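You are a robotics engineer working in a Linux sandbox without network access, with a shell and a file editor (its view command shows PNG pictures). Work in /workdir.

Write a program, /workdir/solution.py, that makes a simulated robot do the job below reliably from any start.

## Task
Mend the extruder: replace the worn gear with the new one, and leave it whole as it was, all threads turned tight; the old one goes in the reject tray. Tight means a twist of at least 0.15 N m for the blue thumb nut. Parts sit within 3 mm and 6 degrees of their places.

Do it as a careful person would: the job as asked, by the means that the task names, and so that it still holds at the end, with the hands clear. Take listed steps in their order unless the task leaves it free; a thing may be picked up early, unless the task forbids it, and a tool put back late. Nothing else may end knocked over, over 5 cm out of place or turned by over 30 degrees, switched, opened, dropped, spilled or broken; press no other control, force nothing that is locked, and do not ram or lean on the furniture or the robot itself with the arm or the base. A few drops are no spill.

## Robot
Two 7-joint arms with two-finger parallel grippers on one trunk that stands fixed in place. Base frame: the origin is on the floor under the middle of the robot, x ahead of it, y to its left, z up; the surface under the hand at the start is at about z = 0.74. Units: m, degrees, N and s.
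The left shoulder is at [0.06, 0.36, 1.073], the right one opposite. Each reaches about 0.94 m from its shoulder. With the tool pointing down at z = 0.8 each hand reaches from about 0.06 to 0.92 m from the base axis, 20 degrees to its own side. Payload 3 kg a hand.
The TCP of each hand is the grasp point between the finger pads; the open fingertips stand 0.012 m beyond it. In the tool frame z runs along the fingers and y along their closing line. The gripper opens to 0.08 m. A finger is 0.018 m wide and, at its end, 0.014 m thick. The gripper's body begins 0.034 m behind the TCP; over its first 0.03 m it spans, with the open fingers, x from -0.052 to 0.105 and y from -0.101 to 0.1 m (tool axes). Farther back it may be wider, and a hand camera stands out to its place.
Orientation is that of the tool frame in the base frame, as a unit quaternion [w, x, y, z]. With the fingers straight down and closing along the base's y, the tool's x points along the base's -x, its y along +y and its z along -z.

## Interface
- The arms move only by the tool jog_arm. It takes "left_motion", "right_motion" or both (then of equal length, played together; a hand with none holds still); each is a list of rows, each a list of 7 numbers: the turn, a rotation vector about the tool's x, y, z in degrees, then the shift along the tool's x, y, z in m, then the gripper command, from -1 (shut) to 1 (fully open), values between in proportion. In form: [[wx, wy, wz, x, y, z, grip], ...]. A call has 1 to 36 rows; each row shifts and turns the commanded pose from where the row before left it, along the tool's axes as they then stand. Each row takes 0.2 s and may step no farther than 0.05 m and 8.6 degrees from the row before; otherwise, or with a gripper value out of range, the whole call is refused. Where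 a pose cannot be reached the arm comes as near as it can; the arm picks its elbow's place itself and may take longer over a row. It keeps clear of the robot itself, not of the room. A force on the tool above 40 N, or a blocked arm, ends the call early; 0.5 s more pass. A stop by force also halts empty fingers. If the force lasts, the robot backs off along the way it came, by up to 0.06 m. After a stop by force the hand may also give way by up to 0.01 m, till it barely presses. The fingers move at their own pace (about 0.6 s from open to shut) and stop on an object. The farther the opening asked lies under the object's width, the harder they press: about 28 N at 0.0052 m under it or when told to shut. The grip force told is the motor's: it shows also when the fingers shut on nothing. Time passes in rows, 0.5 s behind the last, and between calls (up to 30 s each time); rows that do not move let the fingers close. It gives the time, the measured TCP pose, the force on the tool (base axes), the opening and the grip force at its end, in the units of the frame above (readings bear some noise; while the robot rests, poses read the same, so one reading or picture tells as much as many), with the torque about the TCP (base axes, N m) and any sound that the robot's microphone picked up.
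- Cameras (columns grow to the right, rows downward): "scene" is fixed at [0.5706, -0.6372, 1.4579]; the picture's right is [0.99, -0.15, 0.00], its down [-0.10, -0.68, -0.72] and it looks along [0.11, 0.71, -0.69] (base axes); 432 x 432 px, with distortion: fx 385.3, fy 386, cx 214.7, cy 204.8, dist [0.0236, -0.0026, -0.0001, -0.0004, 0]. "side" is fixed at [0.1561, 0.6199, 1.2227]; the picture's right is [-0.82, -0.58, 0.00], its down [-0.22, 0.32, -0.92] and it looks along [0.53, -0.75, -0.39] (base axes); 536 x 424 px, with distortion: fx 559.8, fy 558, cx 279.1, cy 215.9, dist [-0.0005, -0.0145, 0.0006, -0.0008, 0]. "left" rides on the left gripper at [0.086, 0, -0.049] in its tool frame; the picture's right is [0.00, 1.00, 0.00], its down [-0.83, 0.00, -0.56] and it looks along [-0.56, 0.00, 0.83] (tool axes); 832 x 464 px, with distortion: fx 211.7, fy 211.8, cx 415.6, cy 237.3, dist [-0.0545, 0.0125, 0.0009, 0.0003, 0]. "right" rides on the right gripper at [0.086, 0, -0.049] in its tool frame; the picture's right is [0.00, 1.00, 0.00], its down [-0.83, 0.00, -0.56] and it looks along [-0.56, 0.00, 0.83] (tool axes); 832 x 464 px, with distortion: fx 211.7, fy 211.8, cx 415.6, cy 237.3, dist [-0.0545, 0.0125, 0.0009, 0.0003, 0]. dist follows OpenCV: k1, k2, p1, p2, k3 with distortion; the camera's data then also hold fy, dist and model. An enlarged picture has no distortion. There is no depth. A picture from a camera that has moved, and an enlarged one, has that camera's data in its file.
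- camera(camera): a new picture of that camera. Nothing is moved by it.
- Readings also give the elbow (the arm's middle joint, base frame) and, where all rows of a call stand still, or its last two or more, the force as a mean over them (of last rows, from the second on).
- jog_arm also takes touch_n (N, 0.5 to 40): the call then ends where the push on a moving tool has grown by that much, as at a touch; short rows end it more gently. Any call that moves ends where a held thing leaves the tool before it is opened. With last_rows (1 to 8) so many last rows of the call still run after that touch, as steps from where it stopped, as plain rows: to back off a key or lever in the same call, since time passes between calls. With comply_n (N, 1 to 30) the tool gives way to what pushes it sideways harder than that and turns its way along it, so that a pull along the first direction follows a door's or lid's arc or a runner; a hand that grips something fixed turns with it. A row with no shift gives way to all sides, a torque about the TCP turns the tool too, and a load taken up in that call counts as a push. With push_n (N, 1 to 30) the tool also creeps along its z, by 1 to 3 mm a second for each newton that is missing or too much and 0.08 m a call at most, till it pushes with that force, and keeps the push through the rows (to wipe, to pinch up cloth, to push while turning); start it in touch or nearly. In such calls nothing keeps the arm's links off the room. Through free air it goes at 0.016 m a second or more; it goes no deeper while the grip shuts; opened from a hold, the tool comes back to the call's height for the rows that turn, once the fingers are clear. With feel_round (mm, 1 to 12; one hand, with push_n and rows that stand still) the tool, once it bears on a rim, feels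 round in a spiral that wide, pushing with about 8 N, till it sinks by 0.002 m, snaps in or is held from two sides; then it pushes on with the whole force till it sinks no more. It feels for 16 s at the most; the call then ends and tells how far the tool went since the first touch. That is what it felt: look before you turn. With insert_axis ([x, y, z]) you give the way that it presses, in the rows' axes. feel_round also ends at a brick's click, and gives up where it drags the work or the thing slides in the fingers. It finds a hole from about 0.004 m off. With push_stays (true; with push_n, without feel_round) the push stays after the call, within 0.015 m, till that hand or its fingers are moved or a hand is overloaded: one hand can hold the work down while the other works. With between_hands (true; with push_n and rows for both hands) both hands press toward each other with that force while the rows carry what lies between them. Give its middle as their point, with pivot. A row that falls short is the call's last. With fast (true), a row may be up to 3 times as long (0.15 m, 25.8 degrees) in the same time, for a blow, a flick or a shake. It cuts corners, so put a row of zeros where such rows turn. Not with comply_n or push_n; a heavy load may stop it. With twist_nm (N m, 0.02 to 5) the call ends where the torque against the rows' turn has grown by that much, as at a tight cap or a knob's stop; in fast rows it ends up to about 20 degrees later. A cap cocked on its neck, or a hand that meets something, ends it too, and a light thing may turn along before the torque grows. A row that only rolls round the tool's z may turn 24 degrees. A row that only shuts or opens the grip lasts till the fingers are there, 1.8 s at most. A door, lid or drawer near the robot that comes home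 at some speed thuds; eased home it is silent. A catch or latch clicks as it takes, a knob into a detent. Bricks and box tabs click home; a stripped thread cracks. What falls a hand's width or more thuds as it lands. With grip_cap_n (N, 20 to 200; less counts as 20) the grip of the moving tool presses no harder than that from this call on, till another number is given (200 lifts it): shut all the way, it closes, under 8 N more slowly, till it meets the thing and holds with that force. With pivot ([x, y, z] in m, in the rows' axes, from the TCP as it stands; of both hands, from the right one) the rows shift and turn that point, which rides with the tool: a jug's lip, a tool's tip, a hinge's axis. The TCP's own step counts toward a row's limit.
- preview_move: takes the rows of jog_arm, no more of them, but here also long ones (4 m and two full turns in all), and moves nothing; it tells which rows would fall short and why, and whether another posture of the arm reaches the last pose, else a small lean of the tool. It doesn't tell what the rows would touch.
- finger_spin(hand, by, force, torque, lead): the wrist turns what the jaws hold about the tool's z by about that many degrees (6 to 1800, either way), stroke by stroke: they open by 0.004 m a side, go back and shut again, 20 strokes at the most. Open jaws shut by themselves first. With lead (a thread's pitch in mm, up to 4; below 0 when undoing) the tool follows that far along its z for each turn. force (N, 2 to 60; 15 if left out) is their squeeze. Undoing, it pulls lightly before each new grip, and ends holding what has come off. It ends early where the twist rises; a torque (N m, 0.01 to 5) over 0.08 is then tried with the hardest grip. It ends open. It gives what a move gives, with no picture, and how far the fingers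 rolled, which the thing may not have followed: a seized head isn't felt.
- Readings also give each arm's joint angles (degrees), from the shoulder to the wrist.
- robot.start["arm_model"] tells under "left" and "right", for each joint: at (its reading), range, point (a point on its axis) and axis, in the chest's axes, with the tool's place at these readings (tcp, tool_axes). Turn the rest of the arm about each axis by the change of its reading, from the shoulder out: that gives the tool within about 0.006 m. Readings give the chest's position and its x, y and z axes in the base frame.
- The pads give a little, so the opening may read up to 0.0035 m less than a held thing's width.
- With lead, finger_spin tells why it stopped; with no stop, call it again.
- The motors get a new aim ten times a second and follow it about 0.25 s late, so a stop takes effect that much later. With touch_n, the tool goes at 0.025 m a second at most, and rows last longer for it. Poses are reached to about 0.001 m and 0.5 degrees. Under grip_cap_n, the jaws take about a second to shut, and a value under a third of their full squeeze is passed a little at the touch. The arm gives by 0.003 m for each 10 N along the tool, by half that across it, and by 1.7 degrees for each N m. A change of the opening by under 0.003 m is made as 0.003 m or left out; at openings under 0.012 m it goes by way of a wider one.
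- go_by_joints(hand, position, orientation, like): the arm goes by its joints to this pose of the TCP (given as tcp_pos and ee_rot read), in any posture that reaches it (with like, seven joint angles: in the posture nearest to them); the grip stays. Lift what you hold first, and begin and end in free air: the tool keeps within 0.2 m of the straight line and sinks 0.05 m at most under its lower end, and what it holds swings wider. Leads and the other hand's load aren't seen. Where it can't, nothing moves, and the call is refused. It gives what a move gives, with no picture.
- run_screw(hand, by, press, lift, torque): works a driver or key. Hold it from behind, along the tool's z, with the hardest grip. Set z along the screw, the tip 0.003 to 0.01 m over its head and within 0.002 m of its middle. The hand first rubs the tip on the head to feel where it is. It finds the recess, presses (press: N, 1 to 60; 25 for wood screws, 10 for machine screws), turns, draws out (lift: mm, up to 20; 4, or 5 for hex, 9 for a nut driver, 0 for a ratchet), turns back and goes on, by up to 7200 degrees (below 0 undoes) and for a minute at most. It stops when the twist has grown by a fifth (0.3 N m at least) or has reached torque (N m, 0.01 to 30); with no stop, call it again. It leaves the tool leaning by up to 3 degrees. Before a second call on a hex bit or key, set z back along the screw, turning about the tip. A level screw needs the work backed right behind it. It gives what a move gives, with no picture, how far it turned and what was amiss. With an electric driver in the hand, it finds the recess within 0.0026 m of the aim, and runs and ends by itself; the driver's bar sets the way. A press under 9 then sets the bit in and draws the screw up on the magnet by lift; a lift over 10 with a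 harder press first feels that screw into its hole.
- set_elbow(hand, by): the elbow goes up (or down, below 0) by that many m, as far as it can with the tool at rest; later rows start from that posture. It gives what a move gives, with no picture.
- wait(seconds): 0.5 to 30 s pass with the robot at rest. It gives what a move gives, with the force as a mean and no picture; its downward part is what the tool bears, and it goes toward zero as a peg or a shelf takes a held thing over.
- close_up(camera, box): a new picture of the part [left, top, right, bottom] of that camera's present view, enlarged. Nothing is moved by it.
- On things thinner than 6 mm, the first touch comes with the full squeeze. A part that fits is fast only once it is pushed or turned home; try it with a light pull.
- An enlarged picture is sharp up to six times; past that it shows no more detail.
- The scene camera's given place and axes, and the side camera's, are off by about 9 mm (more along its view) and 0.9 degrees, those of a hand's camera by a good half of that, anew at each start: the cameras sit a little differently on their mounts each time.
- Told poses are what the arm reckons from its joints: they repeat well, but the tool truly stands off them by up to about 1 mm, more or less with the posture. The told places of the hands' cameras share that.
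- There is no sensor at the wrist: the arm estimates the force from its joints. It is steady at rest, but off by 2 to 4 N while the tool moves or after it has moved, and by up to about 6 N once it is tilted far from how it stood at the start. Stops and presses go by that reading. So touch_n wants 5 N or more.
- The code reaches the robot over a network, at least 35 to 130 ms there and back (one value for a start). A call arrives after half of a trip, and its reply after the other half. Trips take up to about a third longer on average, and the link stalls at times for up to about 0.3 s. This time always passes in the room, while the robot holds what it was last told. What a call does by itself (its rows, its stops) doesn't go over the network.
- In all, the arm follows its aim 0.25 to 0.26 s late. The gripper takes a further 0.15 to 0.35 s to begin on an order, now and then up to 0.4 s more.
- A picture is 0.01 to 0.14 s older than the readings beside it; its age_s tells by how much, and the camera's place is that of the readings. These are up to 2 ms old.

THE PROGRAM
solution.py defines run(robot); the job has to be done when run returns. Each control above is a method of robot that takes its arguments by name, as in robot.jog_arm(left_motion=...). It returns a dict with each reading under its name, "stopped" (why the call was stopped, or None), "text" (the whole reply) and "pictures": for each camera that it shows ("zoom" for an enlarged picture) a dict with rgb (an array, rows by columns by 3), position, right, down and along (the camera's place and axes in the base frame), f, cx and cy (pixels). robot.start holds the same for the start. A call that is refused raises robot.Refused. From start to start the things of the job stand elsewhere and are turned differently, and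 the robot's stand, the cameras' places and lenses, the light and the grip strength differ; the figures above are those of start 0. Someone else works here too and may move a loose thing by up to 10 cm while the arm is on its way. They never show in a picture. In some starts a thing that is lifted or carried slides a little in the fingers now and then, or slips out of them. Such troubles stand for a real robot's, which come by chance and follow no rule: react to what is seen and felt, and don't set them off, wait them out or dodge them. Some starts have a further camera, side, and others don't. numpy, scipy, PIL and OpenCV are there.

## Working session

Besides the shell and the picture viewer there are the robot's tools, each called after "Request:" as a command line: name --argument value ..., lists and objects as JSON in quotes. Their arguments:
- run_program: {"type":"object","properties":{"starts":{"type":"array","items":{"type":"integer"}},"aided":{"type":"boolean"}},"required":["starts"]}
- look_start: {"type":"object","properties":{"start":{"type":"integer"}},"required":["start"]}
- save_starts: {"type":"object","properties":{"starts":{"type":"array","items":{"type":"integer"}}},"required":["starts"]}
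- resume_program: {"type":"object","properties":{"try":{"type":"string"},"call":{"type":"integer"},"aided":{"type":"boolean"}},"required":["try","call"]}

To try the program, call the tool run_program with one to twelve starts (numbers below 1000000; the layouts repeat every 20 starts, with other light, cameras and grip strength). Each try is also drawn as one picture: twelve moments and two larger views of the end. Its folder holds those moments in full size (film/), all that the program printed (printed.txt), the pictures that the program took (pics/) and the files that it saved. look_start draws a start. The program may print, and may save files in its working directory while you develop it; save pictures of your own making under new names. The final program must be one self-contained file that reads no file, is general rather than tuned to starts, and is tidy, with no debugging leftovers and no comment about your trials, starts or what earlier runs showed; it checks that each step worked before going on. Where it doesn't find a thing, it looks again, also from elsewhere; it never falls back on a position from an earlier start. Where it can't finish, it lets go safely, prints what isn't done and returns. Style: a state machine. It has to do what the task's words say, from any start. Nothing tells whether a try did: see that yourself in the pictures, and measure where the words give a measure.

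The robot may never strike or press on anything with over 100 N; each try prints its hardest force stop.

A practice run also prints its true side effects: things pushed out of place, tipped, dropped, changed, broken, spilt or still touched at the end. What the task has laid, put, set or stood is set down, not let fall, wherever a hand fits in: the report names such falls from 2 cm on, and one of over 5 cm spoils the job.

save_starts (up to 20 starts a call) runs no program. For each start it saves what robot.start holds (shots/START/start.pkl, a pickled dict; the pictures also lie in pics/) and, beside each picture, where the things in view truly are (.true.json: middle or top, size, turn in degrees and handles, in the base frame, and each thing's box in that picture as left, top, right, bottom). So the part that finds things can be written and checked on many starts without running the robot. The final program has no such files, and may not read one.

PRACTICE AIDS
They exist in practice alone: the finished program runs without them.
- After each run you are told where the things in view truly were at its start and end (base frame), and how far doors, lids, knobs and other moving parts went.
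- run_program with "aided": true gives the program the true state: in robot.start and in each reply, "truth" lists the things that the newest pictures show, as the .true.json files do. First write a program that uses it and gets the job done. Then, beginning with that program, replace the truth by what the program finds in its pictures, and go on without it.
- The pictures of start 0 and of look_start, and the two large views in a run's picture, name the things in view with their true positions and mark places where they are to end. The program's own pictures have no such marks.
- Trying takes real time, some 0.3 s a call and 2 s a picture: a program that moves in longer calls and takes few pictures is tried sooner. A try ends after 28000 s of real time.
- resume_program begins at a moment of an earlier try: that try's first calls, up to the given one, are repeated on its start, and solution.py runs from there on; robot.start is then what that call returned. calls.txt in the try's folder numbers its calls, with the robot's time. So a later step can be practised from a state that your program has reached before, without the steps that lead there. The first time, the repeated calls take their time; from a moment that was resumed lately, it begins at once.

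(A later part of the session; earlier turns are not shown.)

Request:
run_program --starts '[0,1,2,4,6,8,9,11,12,14,15,16]' --aided true

```text
start 0: the program ran to its end; ended at 307 s after 187 calls; force stops 0; side effects: ex nut0 on the floor; ex race is still touched; picture: runs/014_start0/film.png
truly, at the start (base frame, m): new gear middle [0.693, 0.276, 0.756], turned 31.0 degrees; extruder cover middle [0.685, 0.0, 0.83], turned -90.0 degrees; blue thumb nut middle [0.685, 0.046, 0.841], turned -90.0 degrees; blue thumb nut middle [0.685, -0.046, 0.841], turned -90.0 degrees; feed wheel middle [0.685, 0.0, 0.848], turned -90.0 degrees; worn gear middle [0.685, 0.0, 0.81], turned -90.0 degrees; scrap top [0.615, -0.24, 0.752], turned -90.0 degrees; reject tray middle [0.615, -0.24, 0.76], turned -90.0 degrees; extruder body middle [0.685, 0.0, 0.799], turned -90.0 degrees; extruder parts board middle [0.685, 0.0, 0.748], turned -90.0 degrees
truly, at the end (base frame, m): new gear middle [0.693, 0.276, 0.756], turned 31.0 degrees; ball bearing middle [0.684, 0.0, 0.822], turned -93.0 degrees; extruder cover middle [0.637, 0.046, 0.76], turned -91.0 degrees; blue thumb nut middle [0.351, 0.155, 0.012], turned 83.0 degrees; blue thumb nut middle [0.558, -0.047, 0.755], turned -125.0 degrees; feed wheel middle [0.69, 0.08, 0.76], turned 74.0 degrees; worn gear middle [0.685, 0.001, 0.81], turned -92.0 degrees; scrap top [0.615, -0.24, 0.752], turned -90.0 degrees; extruder body middle [0.685, 0.001, 0.799], turned -91.0 degrees; extruder parts board middle [0.685, 0.0, 0.748], turned -90.0 degrees; reject tray middle [0.615, -0.24, 0.76], turned -90.0 degrees; extruder leaflet middle [1.055, -0.058, 0.873], turned -89.0 degrees
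feed whee #32 from [3, 57] -> [([5, 77, 13], 151)]
thumb nut #87 from [-3, -12] -> [([-127, -47, 7], 0)]
thumb nut #137 from [-1, 43] -> [([-333, 155, -736], 90)]
cover #152 from [-44, 45] -> [([-48, 45, 12], 28)]
bearing #169 from [0, 0] -> [([0, 0, 73], 0)]
TAKE_OFF: the fingers did not close on the worn gear

start 1: the program ran to its end; ended at 311 s after 192 calls; force stops 0; side effects: ex worn was dropped, not set down; picture: runs/014_start1/film.png
truly, at the start (base frame, m): new gear middle [0.622, 0.253, 0.756], turned 105.0 degrees; extruder cover middle [0.585, 0.05, 0.83], turned -90.0 degrees; blue thumb nut middle [0.585, 0.096, 0.841], turned -90.0 degrees; blue thumb nut middle [0.585, 0.004, 0.841], turned -90.0 degrees; feed wheel middle [0.585, 0.05, 0.848], turned -90.0 degrees; worn gear middle [0.585, 0.05, 0.81], turned -90.0 degrees; scrap top [0.556, -0.089, 0.752], turned -175.0 degrees; reject tray middle [0.556, -0.089, 0.76], turned -175.0 degrees; extruder body middle [0.585, 0.05, 0.799], turned -90.0 degrees; extruder parts board middle [0.585, 0.05, 0.748], turned -90.0 degrees; extruder leaflet middle [0.896, 0.137, 0.873], turned -84.0 degrees
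truly, at the end (base frame, m): new gear middle [0.622, 0.253, 0.756], turned 105.0 degrees; ball bearing middle [0.596, 0.023, 0.813], turned 102.0 degrees; extruder cover middle [0.649, 0.157, 0.761], turned -57.0 degrees; blue thumb nut middle [0.642, 0.141, 0.758], turned 35.0 degrees; blue thumb nut middle [0.693, 0.055, 0.755], turned 129.0 degrees; feed wheel middle [0.721, 0.049, 0.755], turned -74.0 degrees; worn gear middle [0.527, 0.028, 0.756], turned -75.0 degrees; scrap top [0.556, -0.089, 0.752], turned -175.0 degrees; extruder body middle [0.585, 0.051, 0.799], turned -90.0 degrees; extruder parts board middle [0.585, 0.05, 0.748], turned -90.0 degrees; reject tray middle [0.556, -0.089, 0.76], turned -175.0 degrees; extruder leaflet middle [0.896, 0.137, 0.873], turned -84.0 degrees
feed whee #33 from [1, 3] -> [([128, 2, 7], 0)]
thumb nut #82 from [12, 30] -> [([108, 4, 7], 180)]
thumb nut #132 from [53, 90] -> [([53, 90, 7], 0)]
cover #148 from [14, 47] -> [([64, 106, 13], 147)]
bearing #166 from [0, 0] -> [([11, -28, 65], 179)]
worn gear #192 from [-30, -31] -> [([-58, -24, 8], 0)]

start 2: the program ran to its end; ended at 303 s after 185 calls; force stops 0; side effects: ex worn was dropped, not set down; picture: runs/014_start2/film.png
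truly, at the start (base frame, m): new gear middle [0.645, 0.184, 0.756], turned -171.0 degrees; extruder cover middle [0.635, -0.05, 0.83], turned -90.0 degrees; blue thumb nut middle [0.635, -0.004, 0.841], turned -90.0 degrees; blue thumb nut middle [0.635, -0.096, 0.841], turned -90.0 degrees; feed wheel middle [0.635, -0.05, 0.848], turned -90.0 degrees; worn gear middle [0.635, -0.05, 0.81], turned -90.0 degrees; scrap top [0.565, -0.29, 0.752], turned -90.0 degrees; extruder body middle [0.635, -0.05, 0.799], turned -90.0 degrees; reject tray middle [0.565, -0.29, 0.76], turned -90.0 degrees; extruder parts board middle [0.635, -0.05, 0.748], turned -90.0 degrees
truly, at the end (base frame, m): new gear middle [0.645, 0.184, 0.756], turned -171.0 degrees; ball bearing middle [0.653, -0.017, 0.805], turned -90.0 degrees; extruder cover middle [0.583, 0.125, 0.752], turned 116.0 degrees; blue thumb nut middle [0.595, 0.028, 0.759], turned 28.0 degrees; blue thumb nut middle [0.581, -0.157, 0.76], turned -85.0 degrees; feed wheel middle [0.533, -0.029, 0.755], turned 103.0 degrees; worn gear middle [0.573, -0.099, 0.757], turned -66.0 degrees; scrap top [0.565, -0.29, 0.752], turned -90.0 degrees; extruder body middle [0.635, -0.05, 0.799], turned -91.0 degrees; extruder parts board middle [0.635, -0.05, 0.748], turned -90.0 degrees; reject tray middle [0.565, -0.29, 0.76], turned -90.0 degrees; extruder leaflet middle [0.957, -0.115, 0.873], turned -84.0 degrees
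feed whee #29 from [-1, 8] -> [([-4, 28, 101], 121)]
thumb nut #81 from [-9, -6] -> [([-55, -107, 12], 90)]
thumb nut #130 from [-40, 82] -> [([-41, 79, 11], 47)]
cover #148 from [-3, 72] -> [([-52, 175, 4], 180)]
bearing #161 from [19, 34] -> [([19, 32, 57], 0)]
worn gear #185 from [-24, -33] -> [([-61, -50, 8], 90)]

start 4: the program ran to its end; ended at 253 s after 153 calls; force stops 0; side effects: none; picture: runs/014_start4/film.png
truly, at the start (base frame, m): new gear middle [0.434, 0.259, 0.756], turned 33.0 degrees; extruder cover middle [0.485, 0.1, 0.83], turned -90.0 degrees; blue thumb nut middle [0.485, 0.146, 0.841], turned -90.0 degrees; blue thumb nut middle [0.485, 0.054, 0.841], turned -90.0 degrees; feed wheel middle [0.485, 0.1, 0.848], turned -90.0 degrees; worn gear middle [0.485, 0.1, 0.81], turned -90.0 degrees; scrap top [0.415, -0.14, 0.752], turned -90.0 degrees; extruder leaflet middle [0.812, 0.062, 0.873], turned -94.0 degrees; extruder body middle [0.485, 0.1, 0.799], turned -90.0 degrees; reject tray middle [0.415, -0.14, 0.76], turned -90.0 degrees; extruder parts board middle [0.485, 0.1, 0.748], turned -90.0 degrees
truly, at the end (base frame, m): new gear middle [0.434, 0.259, 0.756], turned 34.0 degrees; extruder cover middle [0.485, 0.1, 0.83], turned -90.0 degrees; blue thumb nut middle [0.758, 0.955, 0.752], turned -69.0 degrees; blue thumb nut middle [0.327, 0.0, 0.752], turned 146.0 degrees; feed wheel middle [0.466, 0.233, 0.763], turned -25.0 degrees; worn gear middle [0.485, 0.1, 0.81], turned -89.0 degrees; scrap top [0.415, -0.14, 0.752], turned -90.0 degrees; extruder body middle [0.485, 0.1, 0.799], turned -90.0 degrees; extruder parts board middle [0.485, 0.1, 0.748], turned -90.0 degrees; reject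 tray middle [0.415, -0.14, 0.76], turned -90.0 degrees; extruder leaflet middle [0.812, 0.062, 0.873], turned -94.0 degrees; yellow cloth middle [0.659, -0.531, 0.761], its own corners [[0.602, -0.595, 0.741], [0.577, -0.528, 0.741], [0.732, -0.54, 0.741], [0.708, -0.645, 0.742]], 24% lying open
feed whee #34 from [-21, 74] -> [([-19, 133, 15], 90)]
thumb nut #84 from [-1, -48] -> [([-13, -31, 97], 90)]
thumb nut #134 from [2, 47] -> [([273, 857, 3], 90)]
cover #150 from [0, 1] -> [([0, 1, 81], 0)]
TAKE_OFF: the bearing is not on the extruder

start 6: the program ran to its end; ended at 315 s after 195 calls; force stops 0; side effects: ex wheel on the floor; ex worn was dropped, not set down; picture: runs/014_start6/film.png
truly, at the start (base frame, m): new gear middle [0.637, 0.267, 0.756], turned 135.0 degrees; extruder cover middle [0.635, 0.05, 0.83], turned -90.0 degrees; blue thumb nut middle [0.635, 0.096, 0.841], turned -90.0 degrees; blue thumb nut middle [0.635, 0.004, 0.841], turned -90.0 degrees; feed wheel middle [0.635, 0.05, 0.848], turned -90.0 degrees; worn gear middle [0.635, 0.05, 0.81], turned -90.0 degrees; scrap top [0.565, -0.19, 0.752], turned -90.0 degrees; reject tray middle [0.565, -0.19, 0.76], turned -90.0 degrees; extruder body middle [0.635, 0.05, 0.799], turned -90.0 degrees; extruder parts board middle [0.635, 0.05, 0.748], turned -90.0 degrees
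truly, at the end (base frame, m): new gear middle [0.637, 0.267, 0.756], turned 135.0 degrees; ball bearing middle [0.641, 0.067, 0.805], turned 113.0 degrees; extruder cover middle [0.646, 0.195, 0.752], turned 84.0 degrees; blue thumb nut middle [0.61, 0.139, 0.755], turned -28.0 degrees; blue thumb nut middle [0.673, 0.08, 0.764], turned -86.0 degrees; feed wheel middle [0.291, 0.014, 0.015], turned 6.0 degrees; worn gear middle [0.576, 0.038, 0.757], turned 80.0 degrees; scrap top [0.565, -0.19, 0.752], turned -90.0 degrees; extruder body middle [0.634, 0.049, 0.799], turned -90.0 degrees; extruder parts board middle [0.635, 0.05, 0.748], turned -90.0 degrees; reject tray middle [0.565, -0.19, 0.76], turned -90.0 degrees; extruder leaflet middle [0.955, -0.004, 0.873], turned -95.0 degrees
feed whee #35 from [-8, 12] -> [([-344, -36, -733], 90)]
thumb nut #85 from [39, 29] -> [([39, 29, 15], 0)]
thumb nut #137 from [-9, 55] -> [([-25, 91, 7], 180)]
cover #153 from [0, 61] -> [([12, 145, 4], 180)]
bearing #169 from [2, 35] -> [([7, 18, 56], 180)]
worn gear #195 from [-3, -13] -> [([-58, -11, 9], 90)]

start 8: the program ran to its end; ended at 258 s after 147 calls; force stops 0; side effects: none; picture: runs/014_start8/film.png
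truly, at the start (base frame, m): new gear middle [0.47, 0.343, 0.756], turned 92.0 degrees; extruder cover middle [0.485, 0.1, 0.83], turned -90.0 degrees; blue thumb nut middle [0.485, 0.146, 0.841], turned -90.0 degrees; blue thumb nut middle [0.485, 0.054, 0.841], turned -90.0 degrees; feed wheel middle [0.485, 0.1, 0.848], turned -90.0 degrees; worn gear middle [0.485, 0.1, 0.81], turned -90.0 degrees; scrap top [0.468, -0.035, 0.752], turned -164.0 degrees; reject tray middle [0.468, -0.035, 0.76], turned -164.0 degrees; extruder body middle [0.485, 0.1, 0.799], turned -90.0 degrees; extruder parts board middle [0.485, 0.1, 0.748], turned -90.0 degrees
truly, at the end (base frame, m): new gear middle [0.47, 0.343, 0.756], turned 92.0 degrees; extruder cover middle [0.484, 0.103, 0.83], turned -90.0 degrees; blue thumb nut middle [0.397, 0.32, 0.76], turned -180.0 degrees; blue thumb nut middle [0.485, 0.056, 0.846], turned 35.0 degrees; feed wheel middle [0.407, 0.131, 0.763], turned -78.0 degrees; worn gear middle [0.485, 0.102, 0.81], turned -90.0 degrees; scrap top [0.468, -0.035, 0.752], turned -163.0 degrees; extruder body middle [0.485, 0.102, 0.799], turned -90.0 degrees; extruder parts board middle [0.485, 0.1, 0.748], turned -90.0 degrees; reject tray middle [0.468, -0.035, 0.76], turned -163.0 degrees; extruder leaflet middle [0.804, 0.042, 0.873], turned -81.0 degrees; yellow cloth middle [0.659, -0.531, 0.761], its own corners [[0.602, -0.595, 0.741], [0.577, -0.528, 0.741], [0.732, -0.54, 0.741], [0.708, -0.645, 0.742]], 24% lying open
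feed whee #34 from [-1, 31] -> [([-1, 24, 100], 46)]
thumb nut #82 from [1, -46] -> [([0, -48, 98], 0)]
thumb nut #134 from [-25, 71] -> [([-88, 220, 12], 90)]
TAKE_OFF: the cover is stuck

start 9: the program ran to its end; ended at 242 s after 138 calls; force stops 0; side effects: none; picture: runs/014_start9/film.png
truly, at the start (base frame, m): new gear middle [0.546, 0.339, 0.756], turned -22.0 degrees; extruder cover middle [0.535, 0.15, 0.83], turned -90.0 degrees; blue thumb nut middle [0.535, 0.196, 0.841], turned -90.0 degrees; blue thumb nut middle [0.535, 0.104, 0.841], turned -90.0 degrees; feed wheel middle [0.535, 0.15, 0.848], turned -90.0 degrees; worn gear middle [0.535, 0.15, 0.81], turned -90.0 degrees; scrap top [0.465, -0.09, 0.752], turned -90.0 degrees; reject tray middle [0.465, -0.09, 0.76], turned -90.0 degrees; extruder body middle [0.535, 0.15, 0.799], turned -90.0 degrees; extruder parts board middle [0.535, 0.15, 0.748], turned -90.0 degrees
truly, at the end (base frame, m): new gear middle [0.546, 0.339, 0.756], turned -22.0 degrees; extruder cover middle [0.534, 0.151, 0.83], turned -90.0 degrees; blue thumb nut middle [0.495, 0.239, 0.755], turned 31.0 degrees; blue thumb nut middle [0.534, 0.104, 0.846], turned 31.0 degrees; feed wheel middle [0.483, 0.207, 0.761], turned -51.0 degrees; worn gear middle [0.535, 0.15, 0.81], turned -90.0 degrees; scrap top [0.465, -0.09, 0.752], turned -90.0 degrees; extruder body middle [0.534, 0.15, 0.799], turned -90.0 degrees; extruder parts board middle [0.535, 0.15, 0.748], turned -90.0 degrees; reject tray middle [0.465, -0.09, 0.76], turned -90.0 degrees; extruder leaflet middle [0.862, 0.082, 0.873], turned -91.0 degrees; yellow cloth middle [0.709, -0.481, 0.761], its own corners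 [[0.652, -0.545, 0.741], [0.627, -0.478, 0.741], [0.782, -0.49, 0.741], [0.758, -0.595, 0.742]], 24% lying open
feed whee #32 from [-37, 65] -> [([-51, 56, 13], 40)]
thumb nut #80 from [0, -46] -> [([0, -47, 98], 0)]
thumb nut #127 from [-40, 89] -> [([-40, 89, 7], 0)]
TAKE_OFF: the cover is stuck

start 11: the program ran to its end; ended at 58 s after 33 calls; force stops 0; side effects: none; picture: runs/014_start11/film.png
truly, at the start (base frame, m): new gear middle [0.539, 0.295, 0.756], turned -132.0 degrees; extruder cover middle [0.585, 0.1, 0.83], turned -90.0 degrees; blue thumb nut middle [0.585, 0.146, 0.841], turned -90.0 degrees; blue thumb nut middle [0.585, 0.054, 0.841], turned -90.0 degrees; feed wheel middle [0.585, 0.1, 0.848], turned -90.0 degrees; worn gear middle [0.585, 0.1, 0.81], turned -90.0 degrees; scrap top [0.515, -0.14, 0.752], turned -90.0 degrees; reject tray middle [0.515, -0.14, 0.76], turned -90.0 degrees; extruder body middle [0.585, 0.1, 0.799], turned -90.0 degrees; extruder parts board middle [0.585, 0.1, 0.748], turned -90.0 degrees
truly, at the end (base frame, m): new gear middle [0.539, 0.295, 0.756], turned -132.0 degrees; extruder cover middle [0.579, 0.146, 0.83], turned -90.0 degrees; blue thumb nut middle [0.579, 0.192, 0.841], turned -90.0 degrees; blue thumb nut middle [0.579, 0.1, 0.841], turned -90.0 degrees; feed wheel middle [0.579, 0.146, 0.848], turned -90.0 degrees; worn gear middle [0.579, 0.145, 0.81], turned -89.0 degrees; scrap top [0.515, -0.14, 0.752], turned -90.0 degrees; extruder body middle [0.579, 0.146, 0.799], turned -90.0 degrees; extruder parts board middle [0.585, 0.1, 0.748], turned -90.0 degrees; reject tray middle [0.515, -0.14, 0.76], turned -90.0 degrees; extruder leaflet middle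 [0.941, 0.186, 0.873], turned -100.0 degrees
feed whee #29 from [-6, 45] -> [([-6, 46, 100], 0)]
TAKE_OFF: the extruder is not where it was

start 12: the program ran to its end; ended at 243 s after 136 calls; force stops 0; side effects: none; picture: runs/014_start12/film.png
truly, at the start (base frame, m): new gear middle [0.672, 0.179, 0.756], turned 93.0 degrees; extruder cover middle [0.635, 0.0, 0.83], turned -90.0 degrees; blue thumb nut middle [0.635, 0.046, 0.841], turned -90.0 degrees; blue thumb nut middle [0.635, -0.046, 0.841], turned -90.0 degrees; feed wheel middle [0.635, 0.0, 0.848], turned -90.0 degrees; worn gear middle [0.635, 0.0, 0.81], turned -90.0 degrees; scrap top [0.565, -0.24, 0.752], turned -90.0 degrees; reject tray middle [0.565, -0.24, 0.76], turned -90.0 degrees; extruder body middle [0.635, 0.0, 0.799], turned -90.0 degrees; extruder parts board middle [0.635, 0.0, 0.748], turned -90.0 degrees
truly, at the end (base frame, m): new gear middle [0.672, 0.179, 0.756], turned 93.0 degrees; extruder cover middle [0.635, 0.0, 0.83], turned -90.0 degrees; blue thumb nut middle [0.635, 0.047, 0.846], turned -99.0 degrees; blue thumb nut middle [0.674, -0.01, 0.764], turned 30.0 degrees; feed wheel middle [0.799, 0.101, 0.747], turned -146.0 degrees; worn gear middle [0.634, 0.001, 0.81], turned -90.0 degrees; scrap top [0.565, -0.24, 0.752], turned -90.0 degrees; extruder body middle [0.634, 0.001, 0.799], turned -90.0 degrees; extruder parts board middle [0.635, 0.0, 0.748], turned -90.0 degrees; reject tray middle [0.565, -0.24, 0.76], turned -90.0 degrees; extruder leaflet middle [0.979, 0.093, 0.873], turned -75.0 degrees
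feed whee #29 from [1, 3] -> [([164, 100, -1], 180)]
thumb nut #76 from [40, -11] -> [([39, -12, 16], 0)]
thumb nut #126 from [1, 46] -> [([0, 48, 98], 0)]
TAKE_OFF: the cover is stuck

start 14: the program ran to its end; ended at 307 s after 187 calls; force stops 0; side effects: ex worn was dropped, not set down; picture: runs/014_start14/film.png
truly, at the start (base frame, m): new gear middle [0.661, 0.264, 0.756], turned -45.0 degrees; extruder cover middle [0.685, 0.0, 0.83], turned -90.0 degrees; blue thumb nut middle [0.685, 0.046, 0.841], turned -90.0 degrees; blue thumb nut middle [0.685, -0.046, 0.841], turned -90.0 degrees; feed wheel middle [0.685, 0.0, 0.848], turned -90.0 degrees; worn gear middle [0.685, 0.0, 0.81], turned -90.0 degrees; scrap top [0.615, -0.24, 0.752], turned -90.0 degrees; reject tray middle [0.615, -0.24, 0.76], turned -90.0 degrees; extruder body middle [0.685, 0.0, 0.799], turned -90.0 degrees; extruder parts board middle [0.685, 0.0, 0.748], turned -90.0 degrees
truly, at the end (base frame, m): new gear middle [0.661, 0.265, 0.756], turned -45.0 degrees; ball bearing middle [0.742, 0.011, 0.751], turned -65.0 degrees; extruder cover middle [0.697, 0.077, 0.806], turned -85.0 degrees; blue thumb nut middle [0.663, 0.11, 0.755], turned -105.0 degrees; blue thumb nut middle [0.948, 0.3, 0.747], turned 173.0 degrees; feed wheel middle [0.724, 0.097, 0.755], turned 90.0 degrees; worn gear middle [0.592, -0.179, 0.757], turned -93.0 degrees; scrap top [0.615, -0.24, 0.752], turned -90.0 degrees; extruder body middle [0.684, -0.001, 0.799], turned -90.0 degrees; extruder parts board middle [0.685, 0.001, 0.748], turned -90.0 degrees; reject tray middle [0.615, -0.24, 0.76], turned -90.0 degrees; extruder leaflet middle [1.016, 0.097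, 0.873], turned -104.0 degrees
feed whee #31 from [39, 73] -> [([39, 96, 6], 180)]
thumb nut #82 from [-3, -38] -> [([-8, -16, 97], 90)]
thumb nut #131 from [22, 88] -> [([-21, 112, 6], 0)]
cover #150 from [-2, 76] -> [([12, 78, 57], 84)]
bearing #165 from [1, -1] -> [([57, 13, 2], 0)]
worn gear #187 from [-3, 1] -> [([-92, -178, 9], 90)]

start 15: the program ran to its end; ended at 239 s after 134 calls; force stops 0; side effects: none; picture: runs/014_start15/film.png
truly, at the start (base frame, m): new gear middle [0.641, 0.171, 0.756], turned -130.0 degrees; extruder cover middle [0.585, 0.0, 0.83], turned -90.0 degrees; blue thumb nut middle [0.585, 0.046, 0.841], turned -90.0 degrees; blue thumb nut middle [0.585, -0.046, 0.841], turned -90.0 degrees; feed wheel middle [0.585, 0.0, 0.848], turned -90.0 degrees; worn gear middle [0.585, 0.0, 0.81], turned -90.0 degrees; scrap top [0.515, -0.24, 0.752], turned -90.0 degrees; reject tray middle [0.515, -0.24, 0.76], turned -90.0 degrees; extruder body middle [0.585, 0.0, 0.799], turned -90.0 degrees; extruder parts board middle [0.585, 0.0, 0.748], turned -90.0 degrees; extruder leaflet middle [0.878, 0.09, 0.873], turned -86.0 degrees
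truly, at the end (base frame, m): new gear middle [0.641, 0.171, 0.756], turned -130.0 degrees; extruder cover middle [0.584, 0.001, 0.83], turned -90.0 degrees; blue thumb nut middle [0.611, 0.239, 0.76], turned 167.0 degrees; blue thumb nut middle [0.583, -0.046, 0.845], turned 30.0 degrees; feed wheel middle [0.555, 0.108, 0.755], turned 5.0 degrees; worn gear middle [0.583, 0.0, 0.81], turned -91.0 degrees; scrap top [0.515, -0.24, 0.752], turned -90.0 degrees; extruder body middle [0.584, 0.0, 0.799], turned -91.0 degrees; extruder parts board middle [0.585, 0.0, 0.748], turned -90.0 degrees; reject tray middle [0.515, -0.24, 0.76], turned -90.0 degrees; extruder leaflet middle [0.878, 0.09, 0.873], turned -86.0 degrees
feed whee #30 from [-12, 47] -> [([-29, 108, 7], 0)]
thumb nut #80 from [0, -45] -> [([-1, -46, 97], 0)]
thumb nut #125 from [36, 78] -> [([27, 239, 12], 90)]
TAKE_OFF: the cover is stuck

start 16: the program ran to its end; ended at 256 s after 149 calls; force stops 0; side effects: ex nut1 on the floor; picture: runs/014_start16/film.png
truly, at the start (base frame, m): new gear middle [0.462, 0.307, 0.756], turned -108.0 degrees; extruder cover middle [0.485, 0.1, 0.83], turned -90.0 degrees; blue thumb nut middle [0.485, 0.146, 0.841], turned -90.0 degrees; blue thumb nut middle [0.485, 0.054, 0.841], turned -90.0 degrees; feed wheel middle [0.485, 0.1, 0.848], turned -90.0 degrees; worn gear middle [0.485, 0.1, 0.81], turned -90.0 degrees; scrap top [0.415, -0.14, 0.752], turned -90.0 degrees; extruder body middle [0.485, 0.1, 0.799], turned -90.0 degrees; extruder parts board middle [0.485, 0.1, 0.748], turned -90.0 degrees; reject tray middle [0.415, -0.14, 0.76], turned -90.0 degrees; extruder leaflet middle [0.845, 0.172, 0.873], turned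 -74.0 degrees
truly, at the end (base frame, m): new gear middle [0.462, 0.307, 0.756], turned -108.0 degrees; ball bearing middle [0.485, 0.1, 0.821], turned -90.0 degrees; extruder cover middle [0.485, 0.101, 0.83], turned -90.0 degrees; blue thumb nut middle [0.472, 0.279, 0.755], turned 15.0 degrees; blue thumb nut middle [1.047, 0.816, 0.007], turned -97.0 degrees; feed wheel middle [0.564, 0.186, 0.755], turned -79.0 degrees; worn gear middle [0.485, 0.1, 0.81], turned -90.0 degrees; scrap top [0.415, -0.14, 0.752], turned -90.0 degrees; extruder body middle [0.485, 0.101, 0.799], turned -90.0 degrees; extruder parts board middle [0.485, 0.1, 0.748], turned -90.0 degrees; reject tray middle [0.415, -0.14, 0.76], turned -90.0 degrees; extruder leaflet middle [0.845, 0.172, 0.873], turned -74.0 degrees; yellow cloth middle [0.659, -0.531, 0.761], its own corners [[0.602, -0.595, 0.741], [0.577, -0.528, 0.741], [0.732, -0.54, 0.741], [0.708, -0.645, 0.742]], 24% lying open
feed whee #31 from [24, 60] -> [([79, 86, 7], 0)]
thumb nut #84 from [1, -44] -> [([0, -47, 98], 0)]
thumb nut #130 from [-9, 63] -> [([-13, 180, 7], 0)]
cover #146 from [0, 0] -> [([0, 1, 82], 0)]
TAKE_OFF: the bearing is not on the extruder
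```

```bash
cd /workdir && ls && cat build.sh && wc -l src/*.py && cat src/1_geom.py
```

```text
__pycache__
build.sh
bundle.py
dev.py
ex1.py
ex2.py
ex3.py
geom_old.py
lg.sh
lib0.py
mont.py
my
pics
pmodel.py
rp.py
runs
shots
sm.py
solution.py
src
start0
t1.py
t2.py
t3.py
t4.py
t5.py
tr.py
u1.py
u2.py
u3.py
#!/bin/bash
cd /workdir
if [ "$1" = final ]; then cat src/[1-4]_*.py > solution.py; else cat src/[1-4]_*.py src/9_debug.py $2 > solution.py; fi
python3 -m py_compile solution.py && wc -l solution.py
  403 src/1_geom.py
  170 src/2_hand.py
  161 src/3_bench.py
  668 src/4_job.py
  139 src/9_debug.py
  265 src/geom.py
   31 src/x_drop.py
 1837 total
"""Replace the worn gear of an extruder and leave the extruder whole.

The hand cameras are calibrated on the fingers and the extruder. Things are found by laying the outlines of
simple solid models on the edges in the pictures. A state machine moves one part at a time and checks each move.
"""
from enum import Enum, auto
from functools import lru_cache

import cv2
import numpy as np
from scipy.spatial.transform import Rotation

MM = 1e-3
TABLE = 0.74  # about the height of the table top


# ---------------------------------------------------------------- poses

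def unit(v):
    return v / np.maximum(np.linalg.norm(v, axis=-1, keepdims=True), 1e-12)


def pose(shift=(0, 0, 0), turn=(0, 0, 0)):
    """A 4 x 4 transform from a shift and a rotation vector in degrees."""
    m = np.eye(4)
    m[:3, :3] = cv2.Rodrigues(np.radians(np.asarray(turn, float)))[0]
    m[:3, 3] = shift
    return m


def upright(position, yaw):
    return pose(position, (0, 0, yaw))


def raised(m, height):
    return pose((0, 0, height)) @ m


def nudged(m, x):
    """The pose shifted by x[:3] and turned by x[3:], in its own axes."""
    return m @ pose(x[:3], x[3:])


def apply(m, points):
    return np.asarray(points) @ m[:3, :3].T + m[:3, 3]


def inverse(m):
    out = np.eye(4)
    out[:3, :3] = m[:3, :3].T
    out[:3, 3] = -m[:3, 3] @ m[:3, :3]
    return out


def turn_of(m):
    return Rotation.from_matrix(m[:3, :3]).as_rotvec(degrees=True)


def heading(m):
    return np.degrees(np.arctan2(m[1, 0] - m[0, 1], m[0, 0] + m[1, 1]))


def tilt(m):
    return np.degrees(np.arccos(np.clip(m[2, 2], -1, 1)))


def apart(a, b):
    return np.linalg.norm(a[:3, 3] - b[:3, 3])


def wrap(angle, about=0, period=360):
    """The equivalent of the angle that is nearest to another."""
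    return about + (angle - about + period / 2) % period - period / 2


def steps(limit, pitch):
    count = int(limit / pitch + 1e-6)
    return np.arange(-count, count + 1) * pitch


def grid(xs, ys, zs=(0,)):
    return np.stack(np.meshgrid(xs, ys, zs, indexing='ij'), -1).reshape(-1, 3).astype(float)


# ---------------------------------------------------------------- solids

# A tint is a mix of R, G and B that is higher on a solid than beside it.
RED, BLUE, YELLOW = (1, -0.5, -0.5), (-0.9, -0.1, 1), (0.7, 0.3, -1)
LIGHT, DARK, ANY = (0.4, 0.4, 0.4), (-0.4, -0.4, -0.4), (0, 0, 0)
BULK = (ANY, 0)  # the look of a solid that hides and obstructs but is not looked for


class Solid:
    """A convex solid, given as a stack of polygons (mm), with points spread along its edges."""

    def __init__(self, rings, tint=ANY, weight=1.0):
        rings = np.asarray(rings, float) * MM
        ahead = np.roll(rings, -1, axis=1)
        along = ahead - rings
        sides = unit(np.cross(along[:-1] + along[1:], np.diff(rings, axis=0)))
        caps = unit(np.cross(along[[0, -1], 0], along[[0, -1], 1])) * [[-1], [1]]
        faces = np.concatenate([[caps[0] + 0 * rings[0]], sides, [caps[1] + 0 * rings[0]]])
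        start, end, one, two = (np.concatenate([a.reshape(-1, 3), b.reshape(-1, 3)]) for a, b in (
            (rings, rings[:-1]), (ahead, rings[1:]), (faces[:-1], sides), (faces[1:], np.roll(sides, 1, axis=1))))
        counts = np.maximum(1, np.round(np.linalg.norm(end - start, axis=1) / (1.7 * MM))).astype(int)
        edge = np.repeat(np.arange(len(counts)), counts if weight else 0)
        share = (np.arange(len(edge)) - np.searchsorted(edge, edge) + 0.5) / counts[edge]
        self.points = start[edge] + share[:, None] * (end - start)[edge]
        self.tangents, self.one, self.two = unit(end - start)[edge], one[edge], two[edge]
        self.tints = np.tile(np.array(tint, float), (len(edge), 1))
        self.weights = np.full(len(edge), weight, float)
        self.corners = rings.reshape(-1, 3)
        normals = np.concatenate([caps, sides.reshape(-1, 3)])
        self.planes = np.column_stack([normals, -(normals @ self.corners.T).max(axis=1)])


def rectangle(x, y, z):
    """x and y are ranges; a single number stands for plus and minus that."""
    (x0, x1), (y0, y1) = ((-v, v) if np.isscalar(v) else sorted(v) for v in (x, y))
    return [(x0, y0, z), (x1, y0, z), (x1, y1, z), (x0, y1, z)]


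def box(x, y, z, *look):
    return Solid([rectangle(x, y, level) for level in z], *look)


def lathe(profile, *look, x=0, facets=24):
    """A round solid from its (radius, height) pairs."""
    angles = np.arange(facets) * 2 * np.pi / facets
    circle = np.column_stack([np.cos(angles), np.sin(angles), 0 * angles]) * (1 + (np.pi / facets) ** 2 / 2)
    return Solid([circle * radius + [x, 0, height] for radius, height in profile], *look)


def disc(radius, height, *look, **layout):
    """A round mark, or the mouth of a hole, on a level face."""
    return lathe([(radius, height - 0.01), (radius, height + 0.01)], *look, **layout)


class Shape:
    """A rigid thing made of convex solids."""

    def __init__(self, *solids):
        self.solids = solids
        for name in ('points', 'tangents', 'one', 'two', 'tints', 'weights', 'corners', 'planes'):
            setattr(self, name, np.concatenate([getattr(s, name) for s in solids]))
        self.first_planes = np.cumsum([0] + [len(s.planes) for s in solids[:-1]])
        self.skin = np.concatenate([self.corners, self.points[::3]])

    def hides(self, points, eye, margin):
        """Which of the points lie behind or in the shape, grown by margin, as seen from the eye."""
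        near = self.planes[:, :3] @ points.T + self.planes[:, 3:] - margin
        far = (self.planes[:, :3] @ eye + self.planes[:, 3] - margin)[:, None]
        crossing = near / np.where(near == far, 1e-12, near - far)
        enter = np.maximum.reduceat(np.where(near > 0, np.where(far > 0, 2, crossing), 0), self.first_planes)
        leave = np.minimum.reduceat(np.where(far > 0, crossing, 1), self.first_planes)
        return (enter < leave).any(axis=0)

    def distance(self, points):
        """About how far each point is from the shape; below 0 inside."""
        heights = self.planes[:, :3] @ points.T + self.planes[:, 3:]
        return np.maximum.reduceat(heights, self.first_planes).min(axis=0)


def gap(one, one_at, two, two_at):
    """About the distance between two placed shapes; below 0 where they overlap."""
    between = inverse(one_at) @ two_at
    return min(one.distance(apply(between, two.skin)).min(), two.distance(apply(inverse(between), one.skin)).min())


# ---------------------------------------------------------------- the things' shapes (mm)

# The origin of the extruder, the tray and the board is at the level of the board's top; x is their long axis.
STUD = 46
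EXTRUDER = Shape(
    box(69.8, 44.8, (0, 8.7), DARK, 0.5), box(21, 21, (8.7, 49), *BULK), box(57.6, 22.9, (49, 54), RED),
    lathe([(3.75, 54), (3.75, 101.9), (2.55, 103.1)], ANY, 2, facets=16),
    *[lathe([(7, 54), (7, 78)], *BULK, x=x, facets=12) for x in (STUD, -STUD)],
    *[lathe([(2.95, 78), (2.95, 90.6), (1.95, 91.6)], x=x, facets=12) for x in (STUD, -STUD)])
TRAY = Shape(Solid([rectangle(47.5, 38.3, 1.3), rectangle(49.6, 39.9, 24.3)], RED))
TRAY_FLOOR = 4 * MM
BOARD = Shape(box(370, 145, (-1, 0), BLUE))
BOARD_THICKNESS = 8 * MM

# The origin of a part is its middle.
NEW_GEAR = Shape(lathe([(9.5, -6.6), (9.5, -1.5)], YELLOW), lathe([(9, -1.5), (9, 7.25), (8.4, 7.85)], YELLOW),
                 disc(4.1, 7.85, ANY, 0.5))
WORN_GEAR = Shape(lathe([(9.5, -7.5), (9.5, -0.6)], BLUE), lathe([(9, -0.6), (9, 7.6), (8.5, 8.3)]),
                  disc(5, 8.3, DARK, 0.5))
BEARING = Shape(lathe([(10.4, -3.5), (10.8, -3.1), (10.8, 3.35), (10.4, 3.75)]),
                disc(9.2, 3.75, DARK), disc(6.2, 3.77, LIGHT))
COVER = Shape(box(57.9, 17.85, (-4, 3.8)), disc(4.7, 3.8, facets=16),
              *[disc(3.6, 3.8, x=x, facets=16) for x in (STUD, -STUD)])
NUT = Shape(lathe([(11.8, -4), (11.8, 6), (9.7, 7.2)], BLUE, 0.5), disc(5.9, 7.2, YELLOW, 2))
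WHEEL = Shape(lathe([(14.9, -4.8), (14.4, 5.9), (13.4, 7)], YELLOW))


# A hand's frame is the tool's, turned so that z points up from the TCP and the camera is towards -x.
TOOL = np.diag([-1.0, 1.0, -1.0, 1.0])
FINGERTIP = 12 * MM


def finger_bulk(opening):
    half = opening / 2 / MM
    return [solid for s in (1, -1) for solid in (
        box(9, (s * half, s * (half + 14)), (-FINGERTIP / MM, 6), *BULK),
        Solid([rectangle(9, (s * (half + 8), s * (half + 16)), 6),
               rectangle(9, (s * (half + 24), s * (half + 36)), 34)], *BULK))]


@lru_cache(maxsize=None)
def hand_bulk(opening):
    """The room that a hand takes up."""
    return Shape(*finger_bulk(opening), box((-105, 52), 101, (34, 120), ANY, 1))


@lru_cache(maxsize=None)
def hand_outline(opening):
    """What the camera sees of its own hand: the dark pads, the fingers behind them and the palm."""
    half = opening / 2 / MM
    pads = [solid for s in (1, -1) for solid in (
        box(8.57, (s * (half + 1), s * (half + 9.39)), (-9.25, 6.09), DARK),
        box(9.07, (s * (half - 0.3), s * (half + 2.5)), (-9.75, 6.59), *BULK),
        box(8.47, (s * (half + 9.39), s * (half + 14)), (-9.25, 6.09), *BULK))]
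    return Shape(*pads, *finger_bulk(opening)[1::2], box(32, 101, (34, 90), *BULK))


# ---------------------------------------------------------------- finding outlines in pictures

class View:
    """An undistorted picture, and the hand that took it as it then stood."""

    def __init__(self, picture, hand):
        self.rgb = np.asarray(picture['rgb'], np.float32)
        self.f, self.centre = picture['f'], np.array([picture['cx'], picture['cy']])
        self.size = np.array(self.rgb.shape[1::-1])
        self.hand, self.hand_pose, self.fingers = hand, hand.pose, hand_outline(round(hand.opening, 4))
        self.softened = {}

    @property
    def camera(self):
        return self.hand_pose @ self.hand.mount

    def pixels(self, points):
        """Where points, given in the camera's frame, fall in the picture."""
        return self.f * points[..., :2] / np.maximum(points[..., 2:], 1e-3) + self.centre

    def shows(self, pixels):
        return ((pixels > 3) & (pixels < self.size - 4)).all(axis=-1)

    def soft(self, width):
        if width not in self.softened:
            self.softened[width] = cv2.GaussianBlur(self.rgb, (0, 0), width)
        return self.softened[width]

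    def arrange(self, shape, at, others, camera=None):
        """A placed shape and the placed shapes that may hide it, in the camera's frame."""
        back = inverse(self.camera if camera is None else camera)
        blockers = list(others) + ([] if shape is self.fingers else [(self.fingers, self.hand_pose)])
        return self, shape, back @ at, [(other, back @ where) for other, where in blockers]


def sample(image, pixels):
    return cv2.remap(image, pixels.astype(np.float32), None, cv2.INTER_LINEAR, borderMode=cv2.BORDER_REPLICATE)


def outline(view, shape, seen, blockers):
    """The points of a shape's outline that the view shows, their outward normals in the picture, and their weights.

    The weights add up to 1, or to less where much of the outline is out of sight.
    """
    eye = inverse(seen)[:3, 3]
    rays = eye - shape.points
    index = np.flatnonzero((rays * shape.one).sum(1) * (rays * shape.two).sum(1) < 0)
    index = index[~shape.hides(shape.points[index], eye, -0.05 * MM)]
    whole = shape.weights[index].sum()
    points = apply(seen, shape.points[index])
    keep = view.shows(view.pixels(points)) & (points[:, 2] > 0.02)
    for other, where in blockers:
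        back = inverse(where)
        keep[keep] = ~other.hides(apply(back, points[keep]), back[:3, 3], 0.5 * MM)
    index = index[keep]
    normals = np.cross(shape.tangents[index], rays[index])
    normals *= np.sign((normals * (shape.one + shape.two)[index]).sum(1))[:, None]
    weights = shape.weights[index]
    return index, unit((normals @ seen[:3, :3].T)[:, :2]), weights / max(weights.sum(), 0.5 * whole, 1)


def falloff(change, tints, leniency=0.0):
    """How much each tint falls in a change of colour; without a tint, how large the change is."""
    size = 0.6 * np.linalg.norm(change, axis=-1)
    tinted = np.maximum(-np.einsum('nkc,nc->nk', change, tints), leniency * size)
    return np.where(tints.any(axis=1)[:, None], tinted, size)


class Match:
    """The edges in a picture that lie within reach (m) of a shape's outline."""

    def __init__(self, view, shape, seen, blockers, reach):
        index, self.normals, self.shares = outline(view, shape, seen, blockers)
        self.view, self.points, self.weights = view, shape.points[index], shape.weights[index]
        placed = apply(seen, self.points)
        pixels, self.scale = view.pixels(placed), placed[:, 2] / view.f
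        self.edges, self.clarity = pixels, 0 * self.weights
        if len(index) == 0:
            return
        span = np.maximum(reach / self.scale, 2.0)[:, None]
        offsets = steps(span.max() + 4, 1)
        line = pixels[:, None] + offsets[:, None] * self.normals[:, None]
        along = self.normals[:, None, ::-1] * [1.3, -1.3]
        colours = sum(sample(view.rgb, line + k * along) for k in (-1, 0, 1)) / 3
        slopes = cv2.filter2D(colours, -1, np.array([[-1, -3, -4, 0, 4, 3, 1]]) / 26)
        fall = falloff(slopes, shape.tints[index], 0.2)
        peaks = (fall >= np.roll(fall, 1, 1)) & (fall > np.roll(fall, -1, 1)) & (abs(offsets) <= span + 0.5)
        contrast = fall / (colours.mean(axis=2) + 30)
        merit = np.sqrt(np.clip(contrast, 0, 0.1)) * peaks * np.exp(-(offsets / span) ** 2)
        rows, best = np.arange(len(index)), merit.argmax(axis=1).clip(1, len(offsets) - 2)
        before, top, after = (fall[rows, best + k] for k in (-1, 0, 1))
        fraction = np.clip((after - before) / np.maximum(2 * (2 * top - before - after), 1e-6), -1, 1)
        self.edges = pixels + (offsets[best] + fraction)[:, None] * self.normals
        self.clarity = np.clip((contrast[rows, best] - 0.006) / 0.02, 0, 1) * (merit[rows, best] > 0)

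    def misses(self, seen):
        """How far (m) the edges lie outside the outline at this pose."""
        return ((self.edges - self.view.pixels(apply(seen, self.points))) * self.normals).sum(1) * self.scale

    def support(self, seen):
        """The share of the outline that lies on an edge."""
        close = abs(self.misses(seen)) < 0.5 * MM + 0.7 * self.scale
        return self.shares @ (self.clarity * close)


def adjust(layout, spread, reach):
    """Find the parameters that lay outlines on the edges within reach of them.

    layout(x) lists arranged shapes; spread tells about how far each parameter may stray from 0.
    Gives the parameters and the support of each outline.
    """
    spread = np.asarray(spread, float)
    free = np.flatnonzero(spread)
    x = np.zeros(len(spread))

    def misses(values):
        return np.concatenate([m.misses(item[2]) for m, item in zip(matches, layout(values))])

    for span in (reach, 0.7 * reach, 0.5 * reach, 1 * MM, 0.7 * MM):
        matches = [Match(*item, span) for item in layout(x)]
        miss = misses(x)
        slopes = np.column_stack([(misses(x + 1e-4 * np.diag(spread)[i]) - miss) / 1e-4 for i in free])
        trust = np.concatenate([m.weights * m.clarity / (0.6 * MM + m.scale) ** 2 for m in matches])
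        blur = np.concatenate([0.15 * MM + 0.3 * m.scale for m in matches])
        step = np.zeros(len(free))
        for slack in span * np.array([1, 0.5, 0.3, 0.3]):
            weighted = slopes.T * trust / (1 + ((miss + slopes @ step) / (blur + slack)) ** 2) ** 2
            step = -np.linalg.solve(weighted @ slopes + np.eye(len(free)), weighted @ miss + x[free] / spread[free])
        x[free] += step * spread[free]
    return x, [m.support(item[2]) for m, item in zip(matches, layout(x))]


def refine(views, shape, at, others, spread, reach=2.5 * MM):
    """The pose near a given one that fits the views best, and its support in the last of them."""
    arranged = [view.arrange(shape, at, others) for view in views]
    x, support = adjust(lambda x: [(v, s, nudged(seen, x), b) for v, s, seen, b in arranged], spread, reach)
    return nudged(at, x), support[-1]


def scores(view, shape, seen, blockers, shifts, pitch):
    """How well an outline fits when moved by each of the shifts (camera's axes), which lie pitch apart."""
    index, normals, shares = outline(view, shape, seen, blockers)
    if len(index) == 0:
        return np.zeros(len(shifts))
    stride = 1 + len(index) // 100
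    index, normals, shares = index[::stride], normals[::stride], shares[::stride] * stride
    points = apply(seen, shape.points[index])
    width = max(0.75, round(2 * pitch * view.f / points[:, 2].mean()) / 4)
    soft, pixels = view.soft(width), view.pixels(points[:, None] + shifts)
    across = normals[:, None] * width
    along = across[..., ::-1] * [1, -1]
    inner, outer = sample(soft, pixels - across), sample(soft, pixels + across)
    askew = 0.3 * np.linalg.norm(sample(soft, pixels + along) - sample(soft, pixels - along), axis=-1)
    contrast = (falloff(outer - inner, shape.tints[index]) - askew) / ((inner + outer).mean(axis=2) / 2 + 30)
    return shares @ (np.clip(contrast / 0.12, 0, 1) * view.shows(pixels))


def search(view, members, starts, shifts, pitch, others=()):
    """For each start, the best of the shifts (base axes) for a group of shapes; as (score, pose), best first.

    members lists the shapes with their poses in the group's frame.
    """
    found, moves = [], shifts @ view.camera[:3, :3]
    for start in starts:
        placed = [(shape, start @ local) for shape, local in members]
        total = np.mean([scores(*view.arrange(*item, [p for p in placed if p is not item] + list(others)), moves, pitch)
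                         for item in placed], axis=0)
        found.append((total.max(), pose(shifts[total.argmax()]) @ start))
    return sorted(found, key=lambda item: -item[0])


def search_around(view, shape, starts, radius, pitch):
    """The same for one shape over a wide level area, tile by tile."""
    tile = steps(0.03, pitch)
    centres = grid(*[steps(radius + 0.029, 0.06)] * 2)
    return search(view, [(shape, np.eye(4))], [pose(c) @ start for c in centres for start in starts],
                  grid(tile, tile), pitch)
```

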